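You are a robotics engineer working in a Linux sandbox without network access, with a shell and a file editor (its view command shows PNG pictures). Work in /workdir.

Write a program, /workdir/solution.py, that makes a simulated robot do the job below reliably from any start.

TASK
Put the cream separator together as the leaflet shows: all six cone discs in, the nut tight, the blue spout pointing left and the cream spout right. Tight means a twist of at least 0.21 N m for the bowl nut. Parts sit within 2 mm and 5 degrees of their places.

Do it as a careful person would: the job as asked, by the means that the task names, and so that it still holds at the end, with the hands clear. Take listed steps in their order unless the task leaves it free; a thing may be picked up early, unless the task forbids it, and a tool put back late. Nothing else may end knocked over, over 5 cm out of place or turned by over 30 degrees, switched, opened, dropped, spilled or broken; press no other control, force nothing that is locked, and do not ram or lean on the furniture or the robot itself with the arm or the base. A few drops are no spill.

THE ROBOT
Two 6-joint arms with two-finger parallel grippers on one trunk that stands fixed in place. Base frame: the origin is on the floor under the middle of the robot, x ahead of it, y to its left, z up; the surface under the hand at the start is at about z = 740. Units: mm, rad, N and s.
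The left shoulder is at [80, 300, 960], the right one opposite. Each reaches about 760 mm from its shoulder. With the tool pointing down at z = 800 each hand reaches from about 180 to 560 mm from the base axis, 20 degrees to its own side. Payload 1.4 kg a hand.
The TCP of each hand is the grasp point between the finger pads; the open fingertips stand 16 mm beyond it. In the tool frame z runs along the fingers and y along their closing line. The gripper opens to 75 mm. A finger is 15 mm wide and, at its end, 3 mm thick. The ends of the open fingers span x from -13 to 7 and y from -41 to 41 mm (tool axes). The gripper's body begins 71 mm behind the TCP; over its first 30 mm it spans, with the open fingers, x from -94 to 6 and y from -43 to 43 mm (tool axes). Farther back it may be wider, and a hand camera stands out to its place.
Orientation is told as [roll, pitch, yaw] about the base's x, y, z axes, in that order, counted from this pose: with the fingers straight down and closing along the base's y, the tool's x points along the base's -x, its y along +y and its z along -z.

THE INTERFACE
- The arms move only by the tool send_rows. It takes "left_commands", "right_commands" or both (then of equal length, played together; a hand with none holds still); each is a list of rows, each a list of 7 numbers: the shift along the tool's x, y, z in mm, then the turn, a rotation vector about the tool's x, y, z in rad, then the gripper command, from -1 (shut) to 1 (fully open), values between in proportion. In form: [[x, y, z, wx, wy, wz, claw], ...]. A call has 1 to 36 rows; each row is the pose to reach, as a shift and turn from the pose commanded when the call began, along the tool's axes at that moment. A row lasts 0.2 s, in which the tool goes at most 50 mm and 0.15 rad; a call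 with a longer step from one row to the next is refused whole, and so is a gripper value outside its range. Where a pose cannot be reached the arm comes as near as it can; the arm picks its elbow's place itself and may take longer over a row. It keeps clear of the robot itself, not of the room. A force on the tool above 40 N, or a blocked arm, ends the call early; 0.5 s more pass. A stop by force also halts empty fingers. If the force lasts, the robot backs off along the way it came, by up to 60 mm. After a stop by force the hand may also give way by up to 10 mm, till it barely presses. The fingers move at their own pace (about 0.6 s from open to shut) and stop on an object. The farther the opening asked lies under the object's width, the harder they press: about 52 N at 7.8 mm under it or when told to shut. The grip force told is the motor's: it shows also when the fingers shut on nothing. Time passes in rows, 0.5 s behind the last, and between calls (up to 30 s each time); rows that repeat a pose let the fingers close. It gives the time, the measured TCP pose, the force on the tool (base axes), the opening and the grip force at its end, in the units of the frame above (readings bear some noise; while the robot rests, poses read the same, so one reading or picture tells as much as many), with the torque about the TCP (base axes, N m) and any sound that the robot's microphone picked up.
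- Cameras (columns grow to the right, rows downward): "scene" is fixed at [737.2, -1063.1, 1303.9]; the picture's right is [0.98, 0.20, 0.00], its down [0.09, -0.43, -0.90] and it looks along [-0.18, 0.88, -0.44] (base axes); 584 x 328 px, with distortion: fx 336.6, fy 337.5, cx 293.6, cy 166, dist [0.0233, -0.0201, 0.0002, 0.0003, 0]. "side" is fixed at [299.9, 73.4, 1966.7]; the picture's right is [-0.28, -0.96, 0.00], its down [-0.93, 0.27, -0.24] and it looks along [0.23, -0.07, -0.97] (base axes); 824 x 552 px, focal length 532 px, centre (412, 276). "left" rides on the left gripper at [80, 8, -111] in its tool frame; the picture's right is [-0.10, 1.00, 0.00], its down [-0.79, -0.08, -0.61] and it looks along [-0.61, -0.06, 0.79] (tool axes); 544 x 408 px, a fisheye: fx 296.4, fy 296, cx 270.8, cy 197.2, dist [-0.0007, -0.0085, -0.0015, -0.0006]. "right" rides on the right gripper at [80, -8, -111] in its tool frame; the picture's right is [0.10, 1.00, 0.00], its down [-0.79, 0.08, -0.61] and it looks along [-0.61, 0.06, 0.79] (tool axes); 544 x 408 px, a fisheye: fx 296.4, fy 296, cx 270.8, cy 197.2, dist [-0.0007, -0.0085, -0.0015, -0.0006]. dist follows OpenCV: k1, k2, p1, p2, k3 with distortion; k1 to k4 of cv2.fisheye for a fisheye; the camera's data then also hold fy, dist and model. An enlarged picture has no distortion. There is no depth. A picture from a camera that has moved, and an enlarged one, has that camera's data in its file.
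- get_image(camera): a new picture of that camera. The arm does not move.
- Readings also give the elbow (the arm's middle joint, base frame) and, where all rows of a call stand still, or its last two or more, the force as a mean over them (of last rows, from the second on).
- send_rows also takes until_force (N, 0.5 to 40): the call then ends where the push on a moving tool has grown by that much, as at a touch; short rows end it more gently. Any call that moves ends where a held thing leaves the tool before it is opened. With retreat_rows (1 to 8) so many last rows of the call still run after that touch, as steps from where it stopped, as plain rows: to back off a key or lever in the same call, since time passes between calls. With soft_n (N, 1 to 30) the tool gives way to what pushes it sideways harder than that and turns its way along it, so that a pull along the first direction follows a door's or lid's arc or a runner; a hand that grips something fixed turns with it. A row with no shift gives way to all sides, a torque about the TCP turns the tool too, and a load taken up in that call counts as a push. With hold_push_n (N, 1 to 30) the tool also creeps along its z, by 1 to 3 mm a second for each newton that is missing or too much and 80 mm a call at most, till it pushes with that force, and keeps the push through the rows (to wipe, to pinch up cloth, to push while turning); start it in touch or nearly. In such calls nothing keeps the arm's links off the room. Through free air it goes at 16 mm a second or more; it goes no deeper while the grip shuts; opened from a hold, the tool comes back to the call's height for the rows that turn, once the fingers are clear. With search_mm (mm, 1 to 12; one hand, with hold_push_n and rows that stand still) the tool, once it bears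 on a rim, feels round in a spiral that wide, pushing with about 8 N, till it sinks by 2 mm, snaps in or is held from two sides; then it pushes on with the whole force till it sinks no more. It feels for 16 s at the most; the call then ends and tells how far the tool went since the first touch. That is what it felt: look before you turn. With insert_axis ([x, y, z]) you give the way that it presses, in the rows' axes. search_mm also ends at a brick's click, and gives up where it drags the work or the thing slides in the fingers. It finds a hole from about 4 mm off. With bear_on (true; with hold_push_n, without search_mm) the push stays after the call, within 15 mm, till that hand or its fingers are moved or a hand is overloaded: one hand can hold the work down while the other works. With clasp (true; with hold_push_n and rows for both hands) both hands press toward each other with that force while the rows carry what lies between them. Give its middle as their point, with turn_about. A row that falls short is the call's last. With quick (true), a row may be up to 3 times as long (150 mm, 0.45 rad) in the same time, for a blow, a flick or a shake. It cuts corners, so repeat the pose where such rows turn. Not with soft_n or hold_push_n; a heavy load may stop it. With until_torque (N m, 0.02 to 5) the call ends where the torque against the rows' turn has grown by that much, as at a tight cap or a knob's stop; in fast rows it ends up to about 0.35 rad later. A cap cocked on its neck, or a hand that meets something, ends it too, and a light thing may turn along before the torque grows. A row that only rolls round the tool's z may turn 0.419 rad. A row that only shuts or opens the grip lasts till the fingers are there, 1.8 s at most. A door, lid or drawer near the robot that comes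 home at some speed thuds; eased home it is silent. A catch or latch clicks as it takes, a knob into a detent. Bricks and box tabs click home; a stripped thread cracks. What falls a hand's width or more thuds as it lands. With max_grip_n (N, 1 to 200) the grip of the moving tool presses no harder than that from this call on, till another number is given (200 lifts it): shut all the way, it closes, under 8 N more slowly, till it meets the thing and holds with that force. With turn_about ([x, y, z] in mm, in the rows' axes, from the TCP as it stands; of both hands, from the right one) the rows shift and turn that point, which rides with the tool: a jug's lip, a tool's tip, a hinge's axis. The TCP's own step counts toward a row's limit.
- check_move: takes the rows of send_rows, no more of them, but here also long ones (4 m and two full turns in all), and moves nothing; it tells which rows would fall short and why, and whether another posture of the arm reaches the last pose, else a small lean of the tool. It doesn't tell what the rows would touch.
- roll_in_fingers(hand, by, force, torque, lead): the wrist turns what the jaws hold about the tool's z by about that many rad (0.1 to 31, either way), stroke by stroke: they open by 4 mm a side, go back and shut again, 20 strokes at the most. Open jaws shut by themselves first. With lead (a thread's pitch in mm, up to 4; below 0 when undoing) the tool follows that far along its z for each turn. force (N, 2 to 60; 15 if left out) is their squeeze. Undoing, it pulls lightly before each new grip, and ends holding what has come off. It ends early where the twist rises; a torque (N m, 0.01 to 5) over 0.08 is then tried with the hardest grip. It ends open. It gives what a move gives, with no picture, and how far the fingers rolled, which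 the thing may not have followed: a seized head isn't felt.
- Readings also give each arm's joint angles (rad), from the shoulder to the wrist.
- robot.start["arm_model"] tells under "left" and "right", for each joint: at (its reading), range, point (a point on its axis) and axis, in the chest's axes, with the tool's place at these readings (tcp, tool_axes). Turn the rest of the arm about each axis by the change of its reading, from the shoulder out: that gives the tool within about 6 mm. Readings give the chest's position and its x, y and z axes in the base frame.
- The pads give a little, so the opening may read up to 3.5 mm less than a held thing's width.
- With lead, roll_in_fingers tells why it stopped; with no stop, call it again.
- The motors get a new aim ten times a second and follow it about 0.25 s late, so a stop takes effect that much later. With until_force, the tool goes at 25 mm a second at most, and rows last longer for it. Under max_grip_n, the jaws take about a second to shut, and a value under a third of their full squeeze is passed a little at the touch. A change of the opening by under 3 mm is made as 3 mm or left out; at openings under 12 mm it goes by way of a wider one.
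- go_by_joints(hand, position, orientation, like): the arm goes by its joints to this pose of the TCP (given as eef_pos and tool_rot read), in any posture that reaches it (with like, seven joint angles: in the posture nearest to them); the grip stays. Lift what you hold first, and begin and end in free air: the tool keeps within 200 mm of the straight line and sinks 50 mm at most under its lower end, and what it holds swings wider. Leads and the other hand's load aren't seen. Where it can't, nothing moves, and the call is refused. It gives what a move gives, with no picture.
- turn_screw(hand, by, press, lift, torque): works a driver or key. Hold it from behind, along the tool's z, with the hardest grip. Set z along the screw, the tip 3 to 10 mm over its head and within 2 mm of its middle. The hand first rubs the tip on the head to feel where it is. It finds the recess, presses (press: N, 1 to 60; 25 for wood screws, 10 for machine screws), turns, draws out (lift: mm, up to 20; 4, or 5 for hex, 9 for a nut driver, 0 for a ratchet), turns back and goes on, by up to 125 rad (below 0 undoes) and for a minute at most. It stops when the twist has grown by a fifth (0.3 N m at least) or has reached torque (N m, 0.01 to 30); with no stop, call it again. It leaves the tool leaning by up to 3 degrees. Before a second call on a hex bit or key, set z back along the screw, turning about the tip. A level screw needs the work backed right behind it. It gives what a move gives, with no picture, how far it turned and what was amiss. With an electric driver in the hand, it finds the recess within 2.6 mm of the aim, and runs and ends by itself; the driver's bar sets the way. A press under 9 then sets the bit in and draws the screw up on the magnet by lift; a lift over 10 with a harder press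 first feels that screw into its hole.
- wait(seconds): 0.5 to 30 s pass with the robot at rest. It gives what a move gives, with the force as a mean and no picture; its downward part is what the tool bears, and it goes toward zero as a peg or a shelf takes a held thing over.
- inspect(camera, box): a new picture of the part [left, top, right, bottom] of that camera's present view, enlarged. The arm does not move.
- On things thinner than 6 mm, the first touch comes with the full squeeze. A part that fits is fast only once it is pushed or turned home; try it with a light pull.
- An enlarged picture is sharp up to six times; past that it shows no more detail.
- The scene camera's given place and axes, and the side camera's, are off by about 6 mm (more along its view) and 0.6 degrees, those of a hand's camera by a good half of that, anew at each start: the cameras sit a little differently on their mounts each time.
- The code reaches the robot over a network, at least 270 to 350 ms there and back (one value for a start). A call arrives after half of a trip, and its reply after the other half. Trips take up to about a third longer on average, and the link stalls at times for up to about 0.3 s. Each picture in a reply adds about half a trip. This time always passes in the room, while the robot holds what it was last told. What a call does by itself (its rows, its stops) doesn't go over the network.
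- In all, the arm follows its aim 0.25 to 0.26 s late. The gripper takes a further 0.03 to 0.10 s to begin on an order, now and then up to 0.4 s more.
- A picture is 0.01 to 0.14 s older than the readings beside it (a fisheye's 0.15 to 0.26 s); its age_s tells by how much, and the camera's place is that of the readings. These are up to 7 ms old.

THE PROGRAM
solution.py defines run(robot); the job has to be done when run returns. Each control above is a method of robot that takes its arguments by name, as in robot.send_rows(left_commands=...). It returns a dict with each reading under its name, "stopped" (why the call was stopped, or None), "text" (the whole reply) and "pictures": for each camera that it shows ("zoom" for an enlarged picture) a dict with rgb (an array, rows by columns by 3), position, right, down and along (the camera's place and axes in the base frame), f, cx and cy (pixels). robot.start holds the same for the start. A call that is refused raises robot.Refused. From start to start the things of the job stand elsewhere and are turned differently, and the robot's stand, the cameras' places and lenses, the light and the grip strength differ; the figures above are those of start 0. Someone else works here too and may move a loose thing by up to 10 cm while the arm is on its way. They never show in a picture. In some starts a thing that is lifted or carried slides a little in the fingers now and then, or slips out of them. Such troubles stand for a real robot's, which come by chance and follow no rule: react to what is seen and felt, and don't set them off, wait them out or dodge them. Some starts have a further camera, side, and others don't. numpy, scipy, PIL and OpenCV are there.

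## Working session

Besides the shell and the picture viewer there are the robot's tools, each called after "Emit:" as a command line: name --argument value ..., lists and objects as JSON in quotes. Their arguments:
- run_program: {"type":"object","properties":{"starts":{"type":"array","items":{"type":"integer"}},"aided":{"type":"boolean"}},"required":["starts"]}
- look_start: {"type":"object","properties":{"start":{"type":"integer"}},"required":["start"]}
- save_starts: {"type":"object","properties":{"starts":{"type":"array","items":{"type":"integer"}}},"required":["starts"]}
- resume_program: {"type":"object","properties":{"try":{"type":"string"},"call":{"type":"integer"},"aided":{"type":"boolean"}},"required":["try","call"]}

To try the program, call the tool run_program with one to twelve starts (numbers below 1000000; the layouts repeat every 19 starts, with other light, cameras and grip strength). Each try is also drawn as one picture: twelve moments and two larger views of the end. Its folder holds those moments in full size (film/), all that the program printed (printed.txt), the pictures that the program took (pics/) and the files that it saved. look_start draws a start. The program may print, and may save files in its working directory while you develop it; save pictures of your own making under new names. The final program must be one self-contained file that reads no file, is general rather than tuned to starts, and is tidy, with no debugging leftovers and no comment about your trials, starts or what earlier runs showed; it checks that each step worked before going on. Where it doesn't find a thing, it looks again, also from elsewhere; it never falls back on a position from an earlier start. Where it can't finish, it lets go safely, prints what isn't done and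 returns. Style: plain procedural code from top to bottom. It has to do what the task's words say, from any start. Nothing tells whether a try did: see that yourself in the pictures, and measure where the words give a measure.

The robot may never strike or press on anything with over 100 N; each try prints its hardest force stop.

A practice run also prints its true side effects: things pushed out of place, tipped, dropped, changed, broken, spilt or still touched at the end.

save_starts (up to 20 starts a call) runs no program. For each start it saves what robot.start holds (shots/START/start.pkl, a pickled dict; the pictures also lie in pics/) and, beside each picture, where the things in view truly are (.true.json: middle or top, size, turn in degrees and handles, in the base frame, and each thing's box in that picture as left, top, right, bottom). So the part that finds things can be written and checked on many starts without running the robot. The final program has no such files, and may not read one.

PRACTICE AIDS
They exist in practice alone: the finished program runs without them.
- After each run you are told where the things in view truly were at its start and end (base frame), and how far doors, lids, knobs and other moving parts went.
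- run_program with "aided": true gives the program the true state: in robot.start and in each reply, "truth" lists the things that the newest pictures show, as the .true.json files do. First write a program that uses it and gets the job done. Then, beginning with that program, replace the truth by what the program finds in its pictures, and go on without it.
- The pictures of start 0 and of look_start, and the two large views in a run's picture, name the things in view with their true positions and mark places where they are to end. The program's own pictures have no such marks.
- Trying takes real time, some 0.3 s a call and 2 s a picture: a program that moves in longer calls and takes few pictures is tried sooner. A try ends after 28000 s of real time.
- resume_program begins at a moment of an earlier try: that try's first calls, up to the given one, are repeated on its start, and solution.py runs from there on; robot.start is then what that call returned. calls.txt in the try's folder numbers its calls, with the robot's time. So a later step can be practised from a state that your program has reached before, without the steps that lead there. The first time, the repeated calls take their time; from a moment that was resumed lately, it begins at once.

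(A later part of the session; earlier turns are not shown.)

```bash
cd /workdir; cut -c1-130 $(ls -d runs/* | tail -1)/printed.txt | grep -v "believed\|fingers\|^\[" | head -95
```

```text
left [ 0.2  0.8  0.4  4.3  0.1 -0.2] [ 4.2 -3.8 -2.5]
right [ 0.5  0.   0.1  1.8  1.1 -2.5] [ 4.4  1.1 -6.1]
      mv r err [ 0.   0.1 -1.4  0.1  0.1  0.2] sag [ 0.  -0.1  0.  -0.1  0.1  0.2]
      mv l err [-1.8 -0.7 -0.5 -0.1  0.1 -0.3] sag [ 0.   0.3 -0.2 -0.1  0.  -0.1]
   see#47 l w ring fit 0.41 OK at [431.  464.4 759.9] axis [0.5 0.1] inno [ 8.7 -2.7 -5.9] dist 168
      mv l err [ 0.2 -0.2 -0.9 -0.2 -0.1 -0. ] sag [-0.   0.3 -0.2 -0.  -0.1 -0. ]
   see#48 l z ring fit 0.56 OK at [431.  464.6 759.9] axis [ 0.5 -0.5] inno [ 5.8 -1.1 -0.6] dist 158
      mv l err [-0.3  0.3 -0.8 -0.1  0.1  0. ] sag [-0.1  0.2 -0.2 -0.1 -0.2 -0. ]
      mv l err [ 0.   0.1  0.1  0.1 -0.   0. ] sag [-0.   0.2 -0.2 -0.  -0.1 -0. ]
at grasp l tcp [449.9 435.9 771.8] open 17.6 F [ 1.2 -0.6  0.5] M [-3.  0.  3.]
   err [ 0.   0.1  0.1  0.1 -0.   0. ]
   see#49 l z ring fit 0.96 OK at [430.7 464.1 760.1] axis [-0.1 -0.3] inno [ 1.7  0.1 -5.3] dist 147
gripped l tcp [451.5 438.7 770. ] open 4.3 F [0.7 0.4 0.5] M [ 7. -5. -1.]
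      mv l err [ 0.2 -0.4 -0.6 -0.1  0.1  0.2] sag [ 0.   0.1 -0.1 -0.1 -0.   0.1]
lifted l tcp [451.7 438.3 804.4] open 4.3 F [ 1.   0.5 -1.3] M [-2. -4. -3.]
   see#50 l z ring fit 0.97 OK at [430.7 466.  796.5] axis [ 2.1 -1.9] inno [1.1 1.9 3. ] dist 152
   TRUE ring [435. 467. 793.] top 802.0 tilt 3 yaw -99.0
      mv l err [ 1.2  0.7 -1.3  0.  -0.   0.2] sag [-0.1  0.  -0.1 -0.1  0.   0.1]
   see#51 l w base fit 0.43 OK at [593.9  -1.3 740.4] axis [-0.3 -0.2] inno [-4.3  0.8  3.5] dist 278
   see#52 l w ring fit 0.84 OK at [595.4   3.4 938.7] axis [ 0.1 -0.3] inno [ 0.1 -0.3  1.4] dist 153
      mv l err [-0.4 -0.3 -0.1  0.1  0.1  0.1] sag [-0.  -0.   0.  -0.2  0.1  0.2]
   see#53 l z base fit 0.32 NO at [594.4  -2.4 741.3] axis [-0.2  0.1] inno [-0.6  0.8  1.1] dist 279
   see#54 l z ring fit 0.91 OK at [593.   -3.4 940.5] axis [-0.1 -0.1] inno [0.1 0.1 0.1] dist 153
      mv l err [-0.2 -0.4 -2.7 -0.   0.  -0.3] sag [-0.  -0.  -0.3  0.1 -0.   0.1]
      mv l err [-0.4 -0.4  3.5 -0.1 -0.1 -0.1] sag [ 0.   0.1 -0.1 -0.1 -0.1  0. ]
      mv l err [ 0.2 -0.3  0.2 -0.1 -0.1 -0.1] sag [-0.   0.1 -0.2  0.  -0.1 -0. ]
hover l tcp [571.5 -27.3 951.4] open 4.3 F [ 1.2 -0.7  1.1] M [ 0.  5. -1.]
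   TRUE ring [593.  -1. 931.] top 937.0 tilt 1 yaw -173.0
      mv l err [ 0.4 -0.4  0.9 -0.1 -0.1  0.2] sag [-0.   0.1 -0.2  0.  -0.1 -0. ]
lowered to 140 is 141.6 l tcp [571.8 -27.4 892.1] open 4.3 F [ 0.8 -0.9  1.1] M [ 1.  5. -5.]
      mv l err [ 0.5 -1.3  3.3 -0.3 -0.3 -0.1] sag [-0.   0.1 -0.2  0.  -0.1 -0. ]
lowered to 120 is 124.0 l tcp [572.  -28.3 874.4] open 4.3 F [ 0.2 -0.3  1.7] M [0. 3. 3.]
   see#55 l z base fit 0.33 NO at [593.9  -1.8 741.5] axis [0.4 0.2] inno [-0.4  0.8  0.4] dist 217
   see#56 l z ring fit 0.73 OK at [593.6  -2.3 864.4] axis [-0.5  0.3] inno [-0.   0.1 -0.1] dist 153
   TRUE ring [594.  -1. 848.] top 853.0 tilt 1 yaw -172.0
      mv l err [-0.5 -0.3 -3.5  0.3  0.4 -0. ] sag [ 0.  -0.3  0.2 -0.2  0.   0. ]
   see#57 l z base fit 0.31 NO at [594.9  -2.1 740.5] axis [-0.1  0.1] inno [-0.   0.   1.5] dist 248
   see#58 l z ring fit 0.68 OK at [593.6  -2.  856.3] axis [-1.6 -0.1] inno [-1.2  9.5  0.2] dist 170
      mv l err [-0.3  0.7  1.  -0.1 -0.1 -0.1] sag [ 0.  -0.  -0.2  0.  -0.  -0. ]
at grasp l tcp [419.2 201.8 769.4] open 74.9 F [0.6 0.  1.2] M [ 2. -2. -5.]
   err [-0.2  0.   0.6  0.1 -0.2  0.3]
gripped l tcp [417.2 202.4 767.4] open 58.7 F [-0.3 -0.4  0.4] M [-3.  1.  4.]
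lifted l tcp [416.6 202.8 802.6] open 58.7 F [ 0.5 -0.1 -2.2] M [-2. -1.  1.]
   TRUE disc [426. 200. 794.] top 813.0 tilt 0 yaw -91.0
hover l tcp [584.6   2.5 943.7] open 58.3 F [-0.6  0.7 -1.5] M [-3. -1. -3.]
   TRUE disc [595.  -1. 934.] top 953.0 tilt 1 yaw -108.0
lowered to 165 is 163.2 l tcp [585.1   2.9 910.7] open 58.3 F [-0.4  1.4 -0.3] M [ 1.  1. -3.]
lowered to 122 is 125.6 l tcp [585.1   2.1 873. ] open 58.3 F [1.2 0.  0.7] M [ 1.  6. -1.]
   TRUE disc [595.   0. 854.] top 872.0 tilt 0 yaw -108.0
at grasp l tcp [512.5 199.4 795.1] open 44.6 F [ 0.3 -1.2  0.5] M [ 1.  0. -3.]
   err [ 0.4 -0.1  0.7  0.1 -0.1 -0. ]
gripped l tcp [512.  200.1 794.4] open 24.1 F [-0.9  0.4  1.4] M [-4. -6. -2.]
lifted l tcp [509.3 200.5 826.2] open 23.8 F [ 0.3 -0.2 -1.2] M [-3. -1. -1.]
   TRUE necked disc [514. 200. 790.] top 827.0 tilt 1 yaw -91.0
hover l tcp [590.2  -1.1 971.5] open 23.8 F [ 3.  -1.   1.3] M [0. 5. 7.]
   TRUE necked disc [596.  -2. 935.] top 971.0 tilt 0 yaw -108.0
lowered to 165 is 162.4 l tcp [589.    1.8 937.2] open 23.8 F [-2.5  0.7 -1. ] M [-1. -7.  3.]
lowered to 126 is 121.6 l tcp [588.1  -0.1 896.5] open 23.8 F [ 2. -1.  1.] M [2. 4. 1.]
   TRUE necked disc [595.   0. 858.] top 894.0 tilt 0 yaw -108.0
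      mv l err [ 2.7 -3.9  3.6 -0.3 -0.3  0.2] sag [ 0.1 -0.1  0.6 -0.2  0.1  0.2]
   see#79 l w hood fit 0.87 OK at [480.1  12.5 740.2] axis [-0.  -0.2] inno [-1.2 -0.   0.1] dist 199
      mv l err [-3.1  2.  -2.7  0.5  0.4 -0.2] sag [ 0.1 -0.1  0.3 -0.4  0.1  0.1]
   see#80 l z hood fit 0.85 OK at [480.   12.6 740.3] axis [-0.2 -0.1] inno [-1.7  0.5 -0.2] dist 188
      mv l err [-1.8  1.1 -2.5  0.5  0.6 -0.1] sag [ 0.1 -0.2  0.4 -0.8  0.1  0. ]
      mv l err [-1.1  1.2 -2.  -0.   0.3  0.1] sag [ 0.1 -0.2  0.3 -0.7  0.   0.1]
      mv l err [0.1 0.1 0.1 0.  0.1 0.2] sag [ 0.1 -0.3  0.3 -0.8  0.1  0.2]
at grasp l tcp [475.7  15.7 807.2] open 54.7 F [-0.9  0.6 -0.9] M [-1. -3.  0.]
   err [0.1 0.1 0.1 0.  0.1 0.2]
   see#81 l z hood fit 0.85 OK at [480.   12.6 740.4] axis [-0.3 -0.1] inno [-1.3  0.8 -0.3] dist 172
gripped l tcp [475.   16.9 808.2] open 32.8 F [ 0.3  0.  -0.9] M [1. 0. 6.]
      mv l err [ -6.3   4.8 -10.7   1.3   1.9  -0.1] sag [ 0.1 -0.6  0.2 -1.4 -0.   0.1]
lifted l tcp [468.7  21.7 832.6] open 32.8 F [ 0.1 -0.3 -2.7] M [-1. -6.  3.]
   see#82 l z hood fit 0.93 OK at [469.3  20.3 765.1] axis [ 1.8 -1.5] inno [ 1.1 -0.6 -1.9] dist 172
   TRUE hood [471.  20. 761.] top 832.0 tilt 3 yaw -175.0
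      mv l err [ -1.5  -1.1 -12.7   0.9   1.2  -0.2] sag [ 0.2 -1.1 -0.  -1.5  0.   0.1]
   see#83 l w base fit 0.33 NO at [594.8  -2.5 741.2] axis [-0.1  0. ] inno [0.  0.7 1.5] dist 316
   see#84 l w hood fit 0.74 OK at [590.1  -2.1 923.6] axis [ 0.9 -0.9] inno [-0.1 -0.3  0.1] dist 172
      mv l err [-0.7 -0.2 -2.6  0.5  0.7 -0.1] sag [ 0.2 -1.9  1.3 -2.5  0.   0.1]
      mv l err [-0.2  0.2  0.9 -0.1  0.1  0.1] sag [ 0.2 -2.   1.6 -2.7 -0.   0.1]
      mv l err [-0.4  0.1 -0.8  0.2  0.  -0.1] sag [ 0.2 -1.9  1.5 -2.7  0.   0.1]
      mv l err [ 0.8 -0.5 -1.4  0.  -0.1 -0.1] sag [ 0.2 -2.   1.4 -2.5  0.  -0. ]
   see#85 l z base fit 0.41 OK at [593.8  -1.7 740.3] axis [-0.2 -0.3] inno [ 0.9 -0.5  2.5] dist 324
   see#86 l z hood fit 0.87 OK at [591.9  -1.1 935.8] axis [0.1 0.3] inno [-0.   0.2 -0. ] dist 172
      mv l err [ 0.3 -0.8 -1.4  0.2  0.2  0.2] sag [ 0.3 -2.4  2.1 -2.9  0.2  0.1]
      mv l err [ 0.2  0.4 -0.3 -0.1  0.2 -0.1] sag [0. 0. 0. 0. 0. 0.]
      mv l err [-1.   0.7 -1.3  0.2 -0.1  0.1] sag [ 0.   0.5 -1.1  0.6  0.2 -0. ]
hover l tcp [ 587.5    1.2 1002.7] open 32.8 F [-2.4  1.7 -3.4] M [-2. -6. -5.]
   TRUE hood [592.   1. 929.] top 996.0 tilt 0 yaw -169.0
      mv l err [ 2.4 -0.4  1.3 -0.  -0.3  0.2] sag [ 0.   0.5 -1.1  0.6  0.2 -0. ]
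lowered to 160 is 162.1 l tcp [591.    0.2 970.4] open 32.8 F [ 3.1 -2.1  0. ] M [5. 1. 2.]
      mv l err [ 1.8 -1.7  1.3  0.1 -0.3 -0.2] sag [ 0.   0.5 -1.1  0.6  0.2 -0. ]
lowered to 145 is 147.2 l tcp [590.4  -1.1 955.4] open 32.8 F [ 3.  -1.6 -0.5] M [3. 1. 3.]
      mv l err [ 1.8 -0.2 -1.1  0.  -0.1 -0. ] sag [ 0.   0.5 -1.1  0.6  0.2 -0. ]
lowered to 135 is 134.7 l tcp [590.5   0.4 943. ] open 32.8 F [ 3.6 -2.6 -1.1] M [ 3. -1. -1.]
      mv l err [ 2.8 -1.7  7.4 -0.4 -0.7 -0.1] sag [ 0.   0.5 -1.1  0.6  0.2 -0. ]
```

```bash
cd /workdir && ls && wc -l src/* dev/*.py && cat src/01_geometry.py src/02_shapes.py
```

```text
dev
pics
runs
shots
solution.py
src
start0
tmp
   77 src/01_geometry.py
  119 src/02_shapes.py
  148 src/03_pictures.py
   38 src/04_arm.py
  126 src/05_belief.py
  139 src/06_seeing.py
   66 src/07_moving.py
   64 dev/armfit.py
   36 dev/armreg.py
   56 dev/base.py
   13 dev/calib.py
    4 dev/core.py
   45 dev/dbg.py
   47 dev/fing.py
   33 dev/kin.py
   14 dev/lag.py
   18 dev/lag2.py
   89 dev/match.py
   31 dev/meas1.py
   16 dev/meas2.py
   26 dev/meas3.py
   21 dev/mv.py
   98 dev/shape.py
    8 dev/show.py
   29 dev/t1.py
   29 dev/t2.py
   32 dev/t3.py
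   41 dev/x0.py
    8 dev/x1.py
   21 dev/x2.py
   24 dev/x3.py
   14 dev/x4.py
 1530 total
"""Puts the cream separator together. Units: mm, rad, N. Poses are 4 x 4 matrices."""
from types import SimpleNamespace

import cv2
import numpy as np
from scipy.spatial.transform import Rotation

TABLE = 740.0
SIDE = {'left': 1.0, 'right': -1.0}
DOWN = np.diag([-1.0, 1.0, -1.0])
DEG = np.pi / 180


# ---------------------------------------------------------------- poses

def pose(place=(0, 0, 0), axes=None):
    T = np.eye(4)
    T[:3, 3] = place
    if axes is not None:
        T[:3, :3] = axes
    return T


def turn(vector):
    return cv2.Rodrigues(np.array(vector, float))[0]


def turn_vector(axes):
    return Rotation.from_matrix(axes).as_rotvec()


def spin(axis, angle):
    c, s = np.cos(angle), np.sin(angle)
    i, j = (axis + 1) % 3, (axis + 2) % 3
    R = np.eye(3)
    R[i, i], R[i, j], R[j, i], R[j, j] = c, -s, s, c
    return R


def inverse(T):
    return pose(-T[:3, 3] @ T[:3, :3], T[:3, :3].T)


def carry_points(T, points):
    return np.asarray(points, float) @ T[:3, :3].T + T[:3, 3]


def shifted(T, shift):
    return pose(T[:3, 3] + shift, T[:3, :3])


def nudged(T, change):
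    """T shifted by change[:3] and turned about its own origin by change[3:], in the outer frame's axes."""
    return pose(T[:3, 3] + change[:3], turn(change[3:]) @ T[:3, :3])


def difference(T, origin):
    return np.r_[T[:3, 3] - origin[:3, 3], turn_vector(T[:3, :3] @ origin[:3, :3].T)]


def wrap(angle):
    return (angle + np.pi) % (2 * np.pi) - np.pi


def yaw_of(T):
    return np.arctan2(T[1, 0], T[0, 0])


def lean_of(T):
    return np.arccos(np.clip(T[2, 2], -1, 1))


def tool_axes(tilt, heading):
    """Fingers tilted from straight down toward the heading, closing along a level line."""
    return spin(2, heading) @ spin(1, -tilt) @ DOWN


# ---------------------------------------------------------------- shapes of the parts
# Every part is a turned shape: (radius, height, edge weight) round its section, anticlockwise.

SECTION = {
    'base': [(0, 0, 0), (72, 0, .6), (72, 8, .6), (50, 16, 0), (43, 35, 0), (42, 94, 0), (61.5, 94, 1), (61.5, 106, 1),
             (58.5, 106, .7), (58.5, 100, 0), (37, 100, 0), (37, 108, 1), (31, 108, .5), (31, 110.5, .7), (16, 128, .7),
             (8.85, 128, .5), (8.85, 186, .5), (7.35, 189, 1), (0, 189, 0)],
    'ring': [(31.6, 0, 1), (36, 0, 1), (36, 4, 1), (31.6, 4, 1)],
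    'disc': [(28, 0, 0), (30, 0, 1), (30, 1.45, 1), (16, 18.1, 1), (9.5, 18.1, 1), (9.5, 16.5, 0), (15, 16.5, 0)],
    'necked disc': [(28, 0, 0), (30, 0, 1), (30, 1.45, 1), (16, 18.1, 1), (12.5, 18.1, .5), (12.5, 36.2, 1),
                    (9.5, 36.2, 1), (9.5, 16.5, 0), (15, 16.5, 0)],
    'hood': [(32, 0, 0), (35, 0, 1), (35, 30, 1), (16.5, 52, 1), (16.5, 67, 1), (9.45, 67, 1), (9.45, 50, 0),
             (32, 28, 0)],
    'nut': [(9.3, 0, 0), (15.1, 0, 1), (15.1, 12, 1), (9.3, 12, 1)],
    'milk spout': [(48, 0, 0), (57, 0, .5), (57, 6, 0), (61.5, 6, 1), (61.5, 42, 1), (58.45, 42, 1), (58.45, 9, 0),
                   (50.3, 8.6, .3), (33, 60, 1), (30.85, 60, 1)],
    'cream spout': [(49, 0, 0), (57, 0, .5), (57, 6, 0), (61.5, 6, 1), (61.5, 42, 1), (58.45, 42, 1), (58.45, 9.5, 0),
                    (51, 9.5, .3), (21, 42, 1), (18.76, 42, 1)],
    'chamber': [(0, 0, 0), (56.6, 0, .5), (56.6, 6, 0), (61.5, 6, 1), (61.5, 9, 1), (36, 26, 1), (36, 56, 1),
                (33, 56, 1), (33, 26, .5), (0, 26, 0)],
    'float': [(0, 0, 0), (29, 0, 1), (29, 8, 1), (6, 10.7, .5), (6, 25, 1), (0, 25, 0)],
    'can': [(0, 0, 0), (31, 0, .3), (31, 15, 0), (84.5, 42, 1), (88, 86, 1), (84.5, 86, 1), (79.4, 42.5, .3),
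            (25, 17, 0), (0, 17, 0)],
    'tube': [(0, 0, 0), (9, 0, .3), (7.5, 74, 1), (0, 74, 0)],
}
SECTION = {kind: np.array(rows, float) for kind, rows in SECTION.items()}
TUBE = pose((61.5, 0, 17), spin(1, np.pi / 2 + 0.108))
RADIUS = {kind: rows[:, 0].max() for kind, rows in SECTION.items()}
HEIGHT = {kind: rows[:, 1].max() for kind, rows in SECTION.items()}

# A finger's outline as the hand's camera sees it, in tool axes, y counted outward from its pad.
FINGER_INNER = np.array([(6.7, 0, 14.6), (-4.6, 0, 14.9), (-19.5, 0, -2.8), (-32.2, 0, -24)])
FINGER_OUTER = np.array([(6.4, 2.7, 15), (6.4, 7.55, -11.9), (6.6, 16, -32.6), (6.5, 23, -48.9), (10.1, 22.7, -58.9)])


def solids(kind, T):
    """The turned shapes that make up a part, each with its pose."""
    return [(kind, T), ('tube', T @ TUBE)] if kind.endswith('spout') else [(kind, T)]


def hidden(points, eye, section):
    """Which points a turned shape hides from the eye (all in the shape's frame)."""
    sight = eye - points
    r0, z0 = section[:, 0:1], section[:, 1:2]
    r1, z1 = np.roll(r0, -1), np.roll(z0, -1)
    z1 = np.where(np.abs(z1 - z0) < 0.02, z0 + 0.02, z1)
    slope = (r1 - r0) / (z1 - z0)
    u, v = r0 + slope * (points[:, 2] - z0), slope * sight[:, 2]
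    a = (sight[:, :2] ** 2).sum(1) - v * v
    b = (points[:, :2] * sight[:, :2]).sum(1) - u * v
    c = (points[:, :2] ** 2).sum(1) - u * u
    covered = np.zeros(len(points), bool)
    with np.errstate(all='ignore'):
        root = np.sqrt(b * b - a * c)
        for s in ((-b - root) / a, (-b + root) / a):
            z = points[:, 2] + s * sight[:, 2]
            covered |= ((s > 0) & (s < 1) & ((z - z0) * (z - z1) < 0)).any(0)
    return covered


def turned_edges(kind, eye, step):
    """The edges of a turned shape that show from the eye: points, directions and weights in its frame."""
    section = SECTION[kind]
    corner, weight = section[:, :2], section[:, 2]
    run = np.roll(corner, -1, 0) - corner
    length = np.linalg.norm(run, axis=1)
    normal = np.c_[run[:, 1], -run[:, 0]] / length[:, None]
    rows = []
    for i in np.flatnonzero(weight):
        count = max(12, int(2 * np.pi * corner[i, 0] / step))
        angle = np.arange(count) * 2 * np.pi / count
        toward = np.c_[eye[0] * np.cos(angle) + eye[1] * np.sin(angle), np.full(count, eye[2])] - corner[i]
        crease = (toward @ normal[i] > 0) & (toward @ normal[i - 1] > 0)
        strength = weight[i] * np.where(crease, 0.05 if kind == 'ring' else 0.6, 1)
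        rows.append(np.c_[angle, strength, np.tile(np.r_[corner[i], normal[i] + normal[i - 1], 0, 0, 1], (count, 1))])
        if normal[i, 0] < 0.2 or length[i] < 2 or not weight[(i + 1) % len(weight)]:
            continue
        graze = (normal[i] @ corner[i] - normal[i, 1] * eye[2]) / (normal[i, 0] * np.hypot(*eye[:2]) + 1e-9)
        if abs(graze) < 0.98:
            count = max(1, int(length[i] / step))
            along = corner[i] + (np.arange(count)[:, None] + 0.5) / count * run[i]
            for sign in (-1, 1):
                angle = np.arctan2(eye[1], eye[0]) + sign * np.arccos(graze)
                rows.append(np.c_[np.tile([angle, 1], (count, 1)), along,
                                  np.tile(np.r_[normal[i], run[i] / length[i], 0], (count, 1))])
    angle, strength, r, z, out_r, out_z, run_r, run_z, around = np.vstack(rows).T
    c, s = np.cos(angle), np.sin(angle)
    points = np.c_[r * c, r * s, z]
    shown = ~hidden(points + 0.1 * np.c_[out_r * c, out_r * s, out_z], eye, section)
    return points[shown], np.c_[run_r * c - around * s, run_r * s + around * c, run_z][shown], strength[shown]


def part_edges(kind, T, eye, step, blockers=()):
    """The edges of a part that show from the eye, past its own solids and the blockers, in the part's frame."""
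    found = []
    for shape, local in solids(kind, np.eye(4)):
        points, directions, weights = turned_edges(shape, carry_points(inverse(T @ local), eye), step)
        world = carry_points(T @ local, points)
        shown = np.ones(len(points), bool)
        for other, place in [s for s in solids(kind, T) if s[0] != shape] + list(blockers):
            back = inverse(place)
            shown &= ~hidden(carry_points(back, world + 0.002 * (eye - world)), carry_points(back, eye), SECTION[other])
        found.append((carry_points(local, points[shown]), directions[shown] @ local[:3, :3].T, weights[shown]))
    return [np.concatenate(column) for column in zip(*found)]


def finger_edges(opening):
    points, directions = [], []
    tip = FINGER_OUTER[0] * [1, 0, 1] + [[0, 0.5, 0], [0, 2, 0]]
    for line, counts in ((FINGER_INNER, (3, 10, 5)), (FINGER_OUTER, (10, 6, 3, 3)), (tip, (4,))):
        for a, b, count in zip(line, line[1:], counts):
            along = a + (np.arange(count)[:, None] + 0.5) / count * (b - a) + [0, opening / 2, 0]
            for sign in (1, -1):
                points.append(along * [1, sign, 1])
                directions.append(np.tile((b - a) / np.linalg.norm(b - a) * [1, sign, 1], (count, 1)))
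    points = np.vstack(points)
    return points, np.vstack(directions), np.ones(len(points))
```

```bash
cd /workdir && cat src/03_pictures.py src/04_arm.py src/05_belief.py
```

```text
# ---------------------------------------------------------------- pictures and edges

BINS = 12


def project(picture, points):
    """Pixels of points given in the camera's frame."""
    x, y, z = np.moveaxis(points, -1, 0)
    if picture.get('model') == 'fisheye':
        r = np.hypot(x, y) + 1e-9
        angle = np.arctan2(r, z)
        scale = angle * np.polyval([*picture['dist'][::-1], 1], angle ** 2) / r
    else:
        scale = 1 / np.maximum(z, 1)
        if picture.get('dist') is not None:
            scale = scale * np.polyval([*picture['dist'][1::-1], 1], np.minimum((x * x + y * y) * scale ** 2, 2))
    return np.stack([picture['f'] * x * scale + picture['cx'],
                     picture.get('fy', picture['f']) * y * scale + picture['cy']], -1)


def camera_pose(picture):
    u, _, vt = np.linalg.svd(np.array([picture['right'], picture['down'], picture['along']], float).T)
    return pose(picture['position'], u @ vt)


def sample(image, pixels):
    pixels = pixels.astype(np.float32)
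    return cv2.remap(image, pixels[..., 0], pixels[..., 1], cv2.INTER_LINEAR, borderMode=cv2.BORDER_REPLICATE)


def find_edges(picture):
    """Adds a softened picture and maps of its thin edges, one for each direction."""
    soft = cv2.GaussianBlur(np.sqrt(picture['rgb'].astype(np.float32) + 4), (0, 0), 0.9)
    gx, gy = cv2.Sobel(soft, -1, 1, 0) / 8, cv2.Sobel(soft, -1, 0, 1) / 8
    xx, xy, yy = [cv2.GaussianBlur(a.sum(2), (0, 0), 0.8) for a in (gx * gx, gx * gy, gy * gy)]
    size, angle = np.sqrt(np.hypot(xx - yy, 2 * xy)), 0.5 * np.arctan2(2 * xy, xx - yy)
    noise = float(np.percentile(np.sqrt(xx + yy), 35))
    grid = np.stack(np.meshgrid(np.arange(size.shape[1]), np.arange(size.shape[0])), -1).astype(np.float32)
    across = np.stack([np.cos(angle), np.sin(angle)], -1)
    near = {k: sample(size, grid + k * across) for k in (-3, -1, 1, 3)}
    sharp = size - 0.7 * np.minimum(near[3], near[-3])
    edge = (size >= np.maximum(near[1], near[-1])) * sharp ** 2 / (sharp ** 2 + (2 * noise + 0.03) ** 2)
    edge = edge / np.abs(across).max(2) * picture['free']
    off = [np.abs((angle * BINS / np.pi - k + BINS / 2) % BINS - BINS / 2) for k in range(BINS)]
    picture.update(soft=soft, noise=noise, levels={},
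                   thin=[(edge * np.clip(1.5 - d, 0, 1)).astype(np.float32) for d in off])


def edge_level(picture, blur):
    """The edge maps spread by `blur` pixels, less their local mean so that clutter scores nothing."""
    if blur not in picture['levels']:
        shrink, maps = max(1, blur // 2), []
        for edge in picture['thin']:
            edge = edge[:edge.shape[0] // shrink * shrink, :edge.shape[1] // shrink * shrink]
            edge = cv2.resize(edge, None, fx=1 / shrink, fy=1 / shrink, interpolation=cv2.INTER_AREA)
            edge = np.minimum(cv2.GaussianBlur(edge, (0, 0), blur / shrink) * blur * 2.5, 1)
            window = (8 * blur // shrink) | 1
            maps.append(np.pad(edge - 0.7 * cv2.blur(edge, (window, window)), 1))
        picture['levels'][blur] = shrink, np.array(maps)
    return picture['levels'][blur]


def edge_score(picture, blur, pixels, normals, weights):
    """How well outlines (one to each row of pixels) lie on the picture's edges, from 0 to about 0.7."""
    shrink, maps = edge_level(picture, blur)
    _, rows, columns = maps.shape
    direction = np.round(np.arctan2(normals[:, 1], normals[:, 0]) * BINS / np.pi).astype(np.int32) % BINS
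    x = np.clip((pixels[..., 0] + 0.5) / shrink + 1, 0, columns - 1).astype(np.int32)
    y = np.clip((pixels[..., 1] + 0.5) / shrink + 1, 0, rows - 1).astype(np.int32)
    return maps.ravel()[(direction * rows + y) * columns + x] @ (weights / weights.sum()).astype(np.float32)


def drawn(picture, T, edges):
    """Edges of a body whose pose in the camera is T: pixels, normals, weights, and how the pixels move with T."""
    points = carry_points(T, edges[0])
    pixels = project(picture, points)
    rows, columns = picture['free'].shape
    at = np.clip(np.round(pixels).astype(int), 0, [columns - 1, rows - 1])
    keep = picture['free'][at[:, 1], at[:, 0]] & (points[:, 2] > 5)
    points, pixels = points[keep], pixels[keep]
    slope = np.stack([project(picture, points + 0.05 * e) - pixels for e in np.eye(3)], -1) / 0.05
    along = np.einsum('nij,nj->ni', slope, edges[1][keep] @ T[:3, :3].T)
    normals = np.c_[along[:, 1], -along[:, 0]] / (np.linalg.norm(along, axis=1, keepdims=True) + 1e-9)
    moves = np.concatenate([slope, np.cross((points - T[:3, 3])[:, None], slope)], -1)
    return pixels, normals, edges[2][keep], moves


def best_few(guesses, scores, count, scale, gap):
    order = np.argsort(-scores)[:600]
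    guesses, scores = guesses[order], scores[order]
    alive, kept = np.ones(len(order), bool), []
    while alive.any() and len(kept) < count:
        kept.append(np.argmax(alive))
        alive &= np.linalg.norm((guesses - guesses[kept[-1]]) * scale, axis=1) > gap
    return guesses[kept], scores[kept]


def search(picture, pixels, normals, weights, moves):
    """The best few changes, in standard deviations, that lay the outline on the picture's edges; coarse to fine."""
    across = np.einsum('ni,nik->nk', normals, moves)
    values, modes = np.linalg.eigh((across * weights[:, None]).T @ across / weights.sum())
    reach = np.sqrt(np.maximum(values[-6:], 1e-9))
    modes = modes[:, -6:]
    flat = (moves @ modes).reshape(-1, len(reach)).T.astype(np.float32)
    pixels = pixels.astype(np.float32)

    def score(guesses, blur):
        placed = pixels + (guesses.astype(np.float32) @ flat).reshape(len(guesses), -1, 2)
        return edge_score(picture, blur, placed, normals, weights) - 0.004 * (guesses ** 2).sum(1)

    blur = 1
    while blur < 32 and np.prod(np.maximum(1, 5 * reach / blur)) > 6000:
        blur *= 2
    counts = np.maximum(1, np.round(5.2 * reach / blur)).astype(int)
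    guesses = np.stack(np.meshgrid(*[(np.arange(n) - (n - 1) / 2) * 5.4 / n for n in counts]), -1)
    guesses = guesses.reshape(-1, len(reach))
    guesses = guesses[(guesses ** 2).sum(1) < 12]
    scores, count, dice = score(guesses, blur), 24, np.random.default_rng(0)
    while blur:
        guesses = best_few(guesses, scores, count, reach, 1.5 * blur)[0]
        finer = max(1, blur // 2)
        scores = score(guesses, finer)
        for spread in (0.6, 0.4, 0.25):
            tries = dice.normal(size=(len(guesses), 50, len(reach))) * spread * np.minimum(blur / reach, 1.3)
            tries += guesses[:, None]
            results = score(tries.reshape(-1, len(reach)), finer).reshape(len(guesses), -1)
            better = results.max(1) > scores
            guesses[better] = tries[np.arange(len(guesses)), results.argmax(1)][better]
            scores = np.maximum(scores, results.max(1))
        blur, count = blur // 2, max(8, count * 2 // 3)
    return best_few(guesses, scores, 3, reach, 2)[0] @ modes.T


def edge_offsets(picture, pixels, normals, half):
    """How far along each normal the nearest clear edge lies, and how clear it is."""
    steps = np.arange(-half - 1, half + 2)
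    line = pixels[:, None] + steps[:, None] * normals[:, None]
    sideways = np.c_[-normals[:, 1], normals[:, 0]][:, None]
    strip = sum(sample(picture['soft'], line + k * sideways) for k in (-2, -1, 0, 1, 2)) / 5
    contrast = np.linalg.norm(strip[:, 2:] - strip[:, :-2], axis=2)
    a, b, c = contrast[:, :-2], contrast[:, 1:-1], contrast[:, 2:]
    merit = ((b >= a) & (b > c)) * b / (b + 0.3) * np.exp(-0.5 * (steps[2:-2] / (0.6 * half)) ** 2)
    at = np.arange(len(merit)), merit.argmax(1)
    a, b, c = a[at], b[at], c[at]
    offsets = steps[2:-2][at[1]] + np.clip(0.5 * (a - c) / np.minimum(a - 2 * b + c, -1e-6), -0.5, 0.5)
    return offsets, (merit[at] > 0) * b * b / (b * b + (3 * picture['noise'] + 0.08) ** 2)


# ---------------------------------------------------------------- the arms' geometry

UPPER_ARM, FOREARM, FOREARM_BEND = 264.0, np.hypot(60, 245), np.arctan2(-60, 245)
WRIST_TO_TCP = np.array([44, 0, 166.3])
JOINT_LOW = np.array([-2.5, -1.53, 0.04, -1.53, -1.53, -2.05])
JOINT_HIGH = np.array([2.5, 2.05, 3.05, 1.53, 1.53, 2.05])


def shoulder(hand):
    return np.array([60, 300 * SIDE[hand], 960])


def forward(joints):
    """The tool's pose, counted from the shoulder."""
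    heading, lift, elbow, pitch, yaw, roll = joints
    swing = spin(2, heading)
    wrist = spin(1, lift + elbow + pitch)
    place = [20, 0, 0] + spin(1, lift)[:, 2] * UPPER_ARM + spin(1, lift + elbow) @ [-60, 0, 245] + wrist[:, 2] * 74
    axes = swing @ wrist @ spin(0, yaw) @ spin(2, roll)
    return pose(swing @ place + axes @ WRIST_TO_TCP, axes)


def backward(T):
    """The joints for a tool pose counted from the shoulder, and how far the arm could still stretch."""
    wrist = carry_points(T, -WRIST_TO_TCP)
    heading = np.arctan2(wrist[1], wrist[0])
    M = spin(2, -heading) @ T[:3, :3]
    pitch = np.arctan2(M[0, 2], M[2, 2]) % (2 * np.pi)
    out, up = np.hypot(*wrist[:2]) - 20 - 74 * np.sin(pitch), wrist[2] - 74 * np.cos(pitch)
    span = np.hypot(out, up)
    bend = np.arccos(np.clip((span ** 2 - UPPER_ARM ** 2 - FOREARM ** 2) / (2 * UPPER_ARM * FOREARM), -1, 1))
    lift = np.arctan2(out, up) - np.arctan2(FOREARM * np.sin(bend), UPPER_ARM + FOREARM * np.cos(bend))
    elbow = bend - FOREARM_BEND
    joints = [heading, lift, elbow, pitch - lift - elbow, -np.arcsin(np.clip(M[1, 2], -1, 1)),
              np.arctan2(M[1, 0], M[1, 1])]
    return np.array(joints), UPPER_ARM + FOREARM - span


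# ---------------------------------------------------------------- what is believed
# One Kalman filter holds all that is uncertain, six numbers to a slot: each arm's joint offsets, the seat of its
# shoulder and of its camera, its play at the last few pictures, and the pose of each part.

SLOTS, PLAY_SLOTS = 56, 12
world = SimpleNamespace()


def new_slot():
    world.used += 1
    return world.used - 1


def reset_slot(slot, spread, axes=np.eye(6)):
    span = slice(6 * slot, 6 * slot + 6)
    world.mean[slot] = 0
    world.cov[span] = world.cov[:, span] = 0
    world.cov[span, span] = axes @ np.diag(np.square(spread)) @ axes.T
    return slot


def spread_of(across, up, lean, yaw=0.0):
    return [across, across, up, lean * DEG, lean * DEG, yaw * DEG]


def start_belief(robot):
    world.robot, world.used, world.parts, world.arms = robot, 0, {}, {}
    world.mean, world.cov = np.zeros((SLOTS, 6)), np.zeros((6 * SLOTS, 6 * SLOTS))
    for hand in SIDE:
        world.arms[hand] = SimpleNamespace(
            offsets=reset_slot(new_slot(), np.array([0.7, 0.8, 0.8, 2, 2, 2.5]) * DEG),
            seat=reset_slot(new_slot(), spread_of(5, 3, 0.8)), lens=new_slot(),
            plays=[new_slot() for _ in range(PLAY_SLOTS)], moved=True, grip=1.0, sag=np.zeros(6))
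    note(robot.start)
    for hand, arm in world.arms.items():
        arm.aim, arm.mount = arm.read, inverse(arm.read) @ camera_pose(robot.start['pictures'][hand])
        reset_slot(arm.lens, [2, 2, 4.5, 0.3 * DEG, 0.3 * DEG, 0.3 * DEG], np.kron(np.eye(2), arm.mount[:3, :3]))


def note_pose(hand, read):
    world.arms[hand].read = read
    world.arms[hand].joints = backward(shifted(read, -shoulder(hand)))[0]


def note(reply):
    """Keeps the readings of a reply."""
    for hand, arm in world.arms.items():
        axes = Rotation.from_euler('xyz', reply[hand + '_tool_rot']).as_matrix() @ DOWN
        note_pose(hand, pose(reply[hand + '_eef_pos'], axes))
        arm.opening, arm.force = reply[hand + '_grip_width'], np.array(reply[hand + '_ft_force'])
        arm.torque = np.array(reply[hand + '_ft_torque'])
    return reply


def stance():
    return {hand: (arm.joints, arm.plays[0]) for hand, arm in world.arms.items()}


def tool_pose(hand, then=None):
    """Where the tool truly is (or was, in an earlier stance)."""
    arm, (joints, play) = world.arms[hand], (then or stance())[hand]
    seat = nudged(pose(shoulder(hand)), world.mean[arm.seat])
    return nudged(seat @ forward(joints + world.mean[arm.offsets]), world.mean[play])


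def joints_for(hand, T):
    """What the joints read when the tool is truly at T, and how far the arm could still stretch."""
    arm = world.arms[hand]
    seat = nudged(pose(shoulder(hand)), world.mean[arm.seat])
    joints, slack = backward(inverse(seat) @ nudged(T, -world.mean[arm.plays[0]]))
    return joints - world.mean[arm.offsets], slack


def lens_pose(hand):
    arm = world.arms[hand]
    return nudged(arm.mount, world.mean[arm.lens])


def eye_pose(picture):
    return tool_pose(picture['hand'], picture['stance']) @ lens_pose(picture['hand'])


def believe(name, kind, on, T, spread):
    """From now on the part is at T on the bench (None), in a hand or on another part."""
    slot = world.parts[name].slot if name in world.parts else new_slot()
    axes = np.kron(np.eye(2), T[:3, :3] if on in SIDE else np.eye(3))
    world.parts[name] = SimpleNamespace(kind=kind, on=on, T=T, slot=reset_slot(slot, spread, axes))


def local_pose(name):
    part = world.parts[name]
    return nudged(part.T, world.mean[part.slot])


def part_pose(name, then=None):
    on = world.parts[name].on
    return (np.eye(4) if on is None else tool_pose(on, then) if on in SIDE else part_pose(on, then)) @ local_pose(name)


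def slots_of(name, then):
    if name is None:
        return set()
    if name in SIDE:
        return {world.arms[name].offsets, world.arms[name].seat, then[name][1]}
    return {world.parts[name].slot} | slots_of(world.parts[name].on, then)


def linearise(predict, slots):
    """A predicted pose, its covariance with the whole state, and its own."""
    T, slope = predict(), np.zeros((6, 6 * SLOTS))
    for slot in slots:
        for k in range(6):
            world.mean[slot, k] += 1e-5
            slope[:, 6 * slot + k] = difference(predict(), T) / 1e-5
            world.mean[slot, k] -= 1e-5
    shared = world.cov @ slope.T
    return T, shared, slope @ shared


def learn(shared, prior, change, information):
    """Takes in that a predicted pose is better off by `change`, known with that information."""
    gain = np.linalg.solve(prior, shared.T).T
    world.mean += (gain @ change).reshape(-1, 6)
    world.cov -= gain @ (prior - np.linalg.inv(np.linalg.inv(prior) + information)) @ gain.T
```

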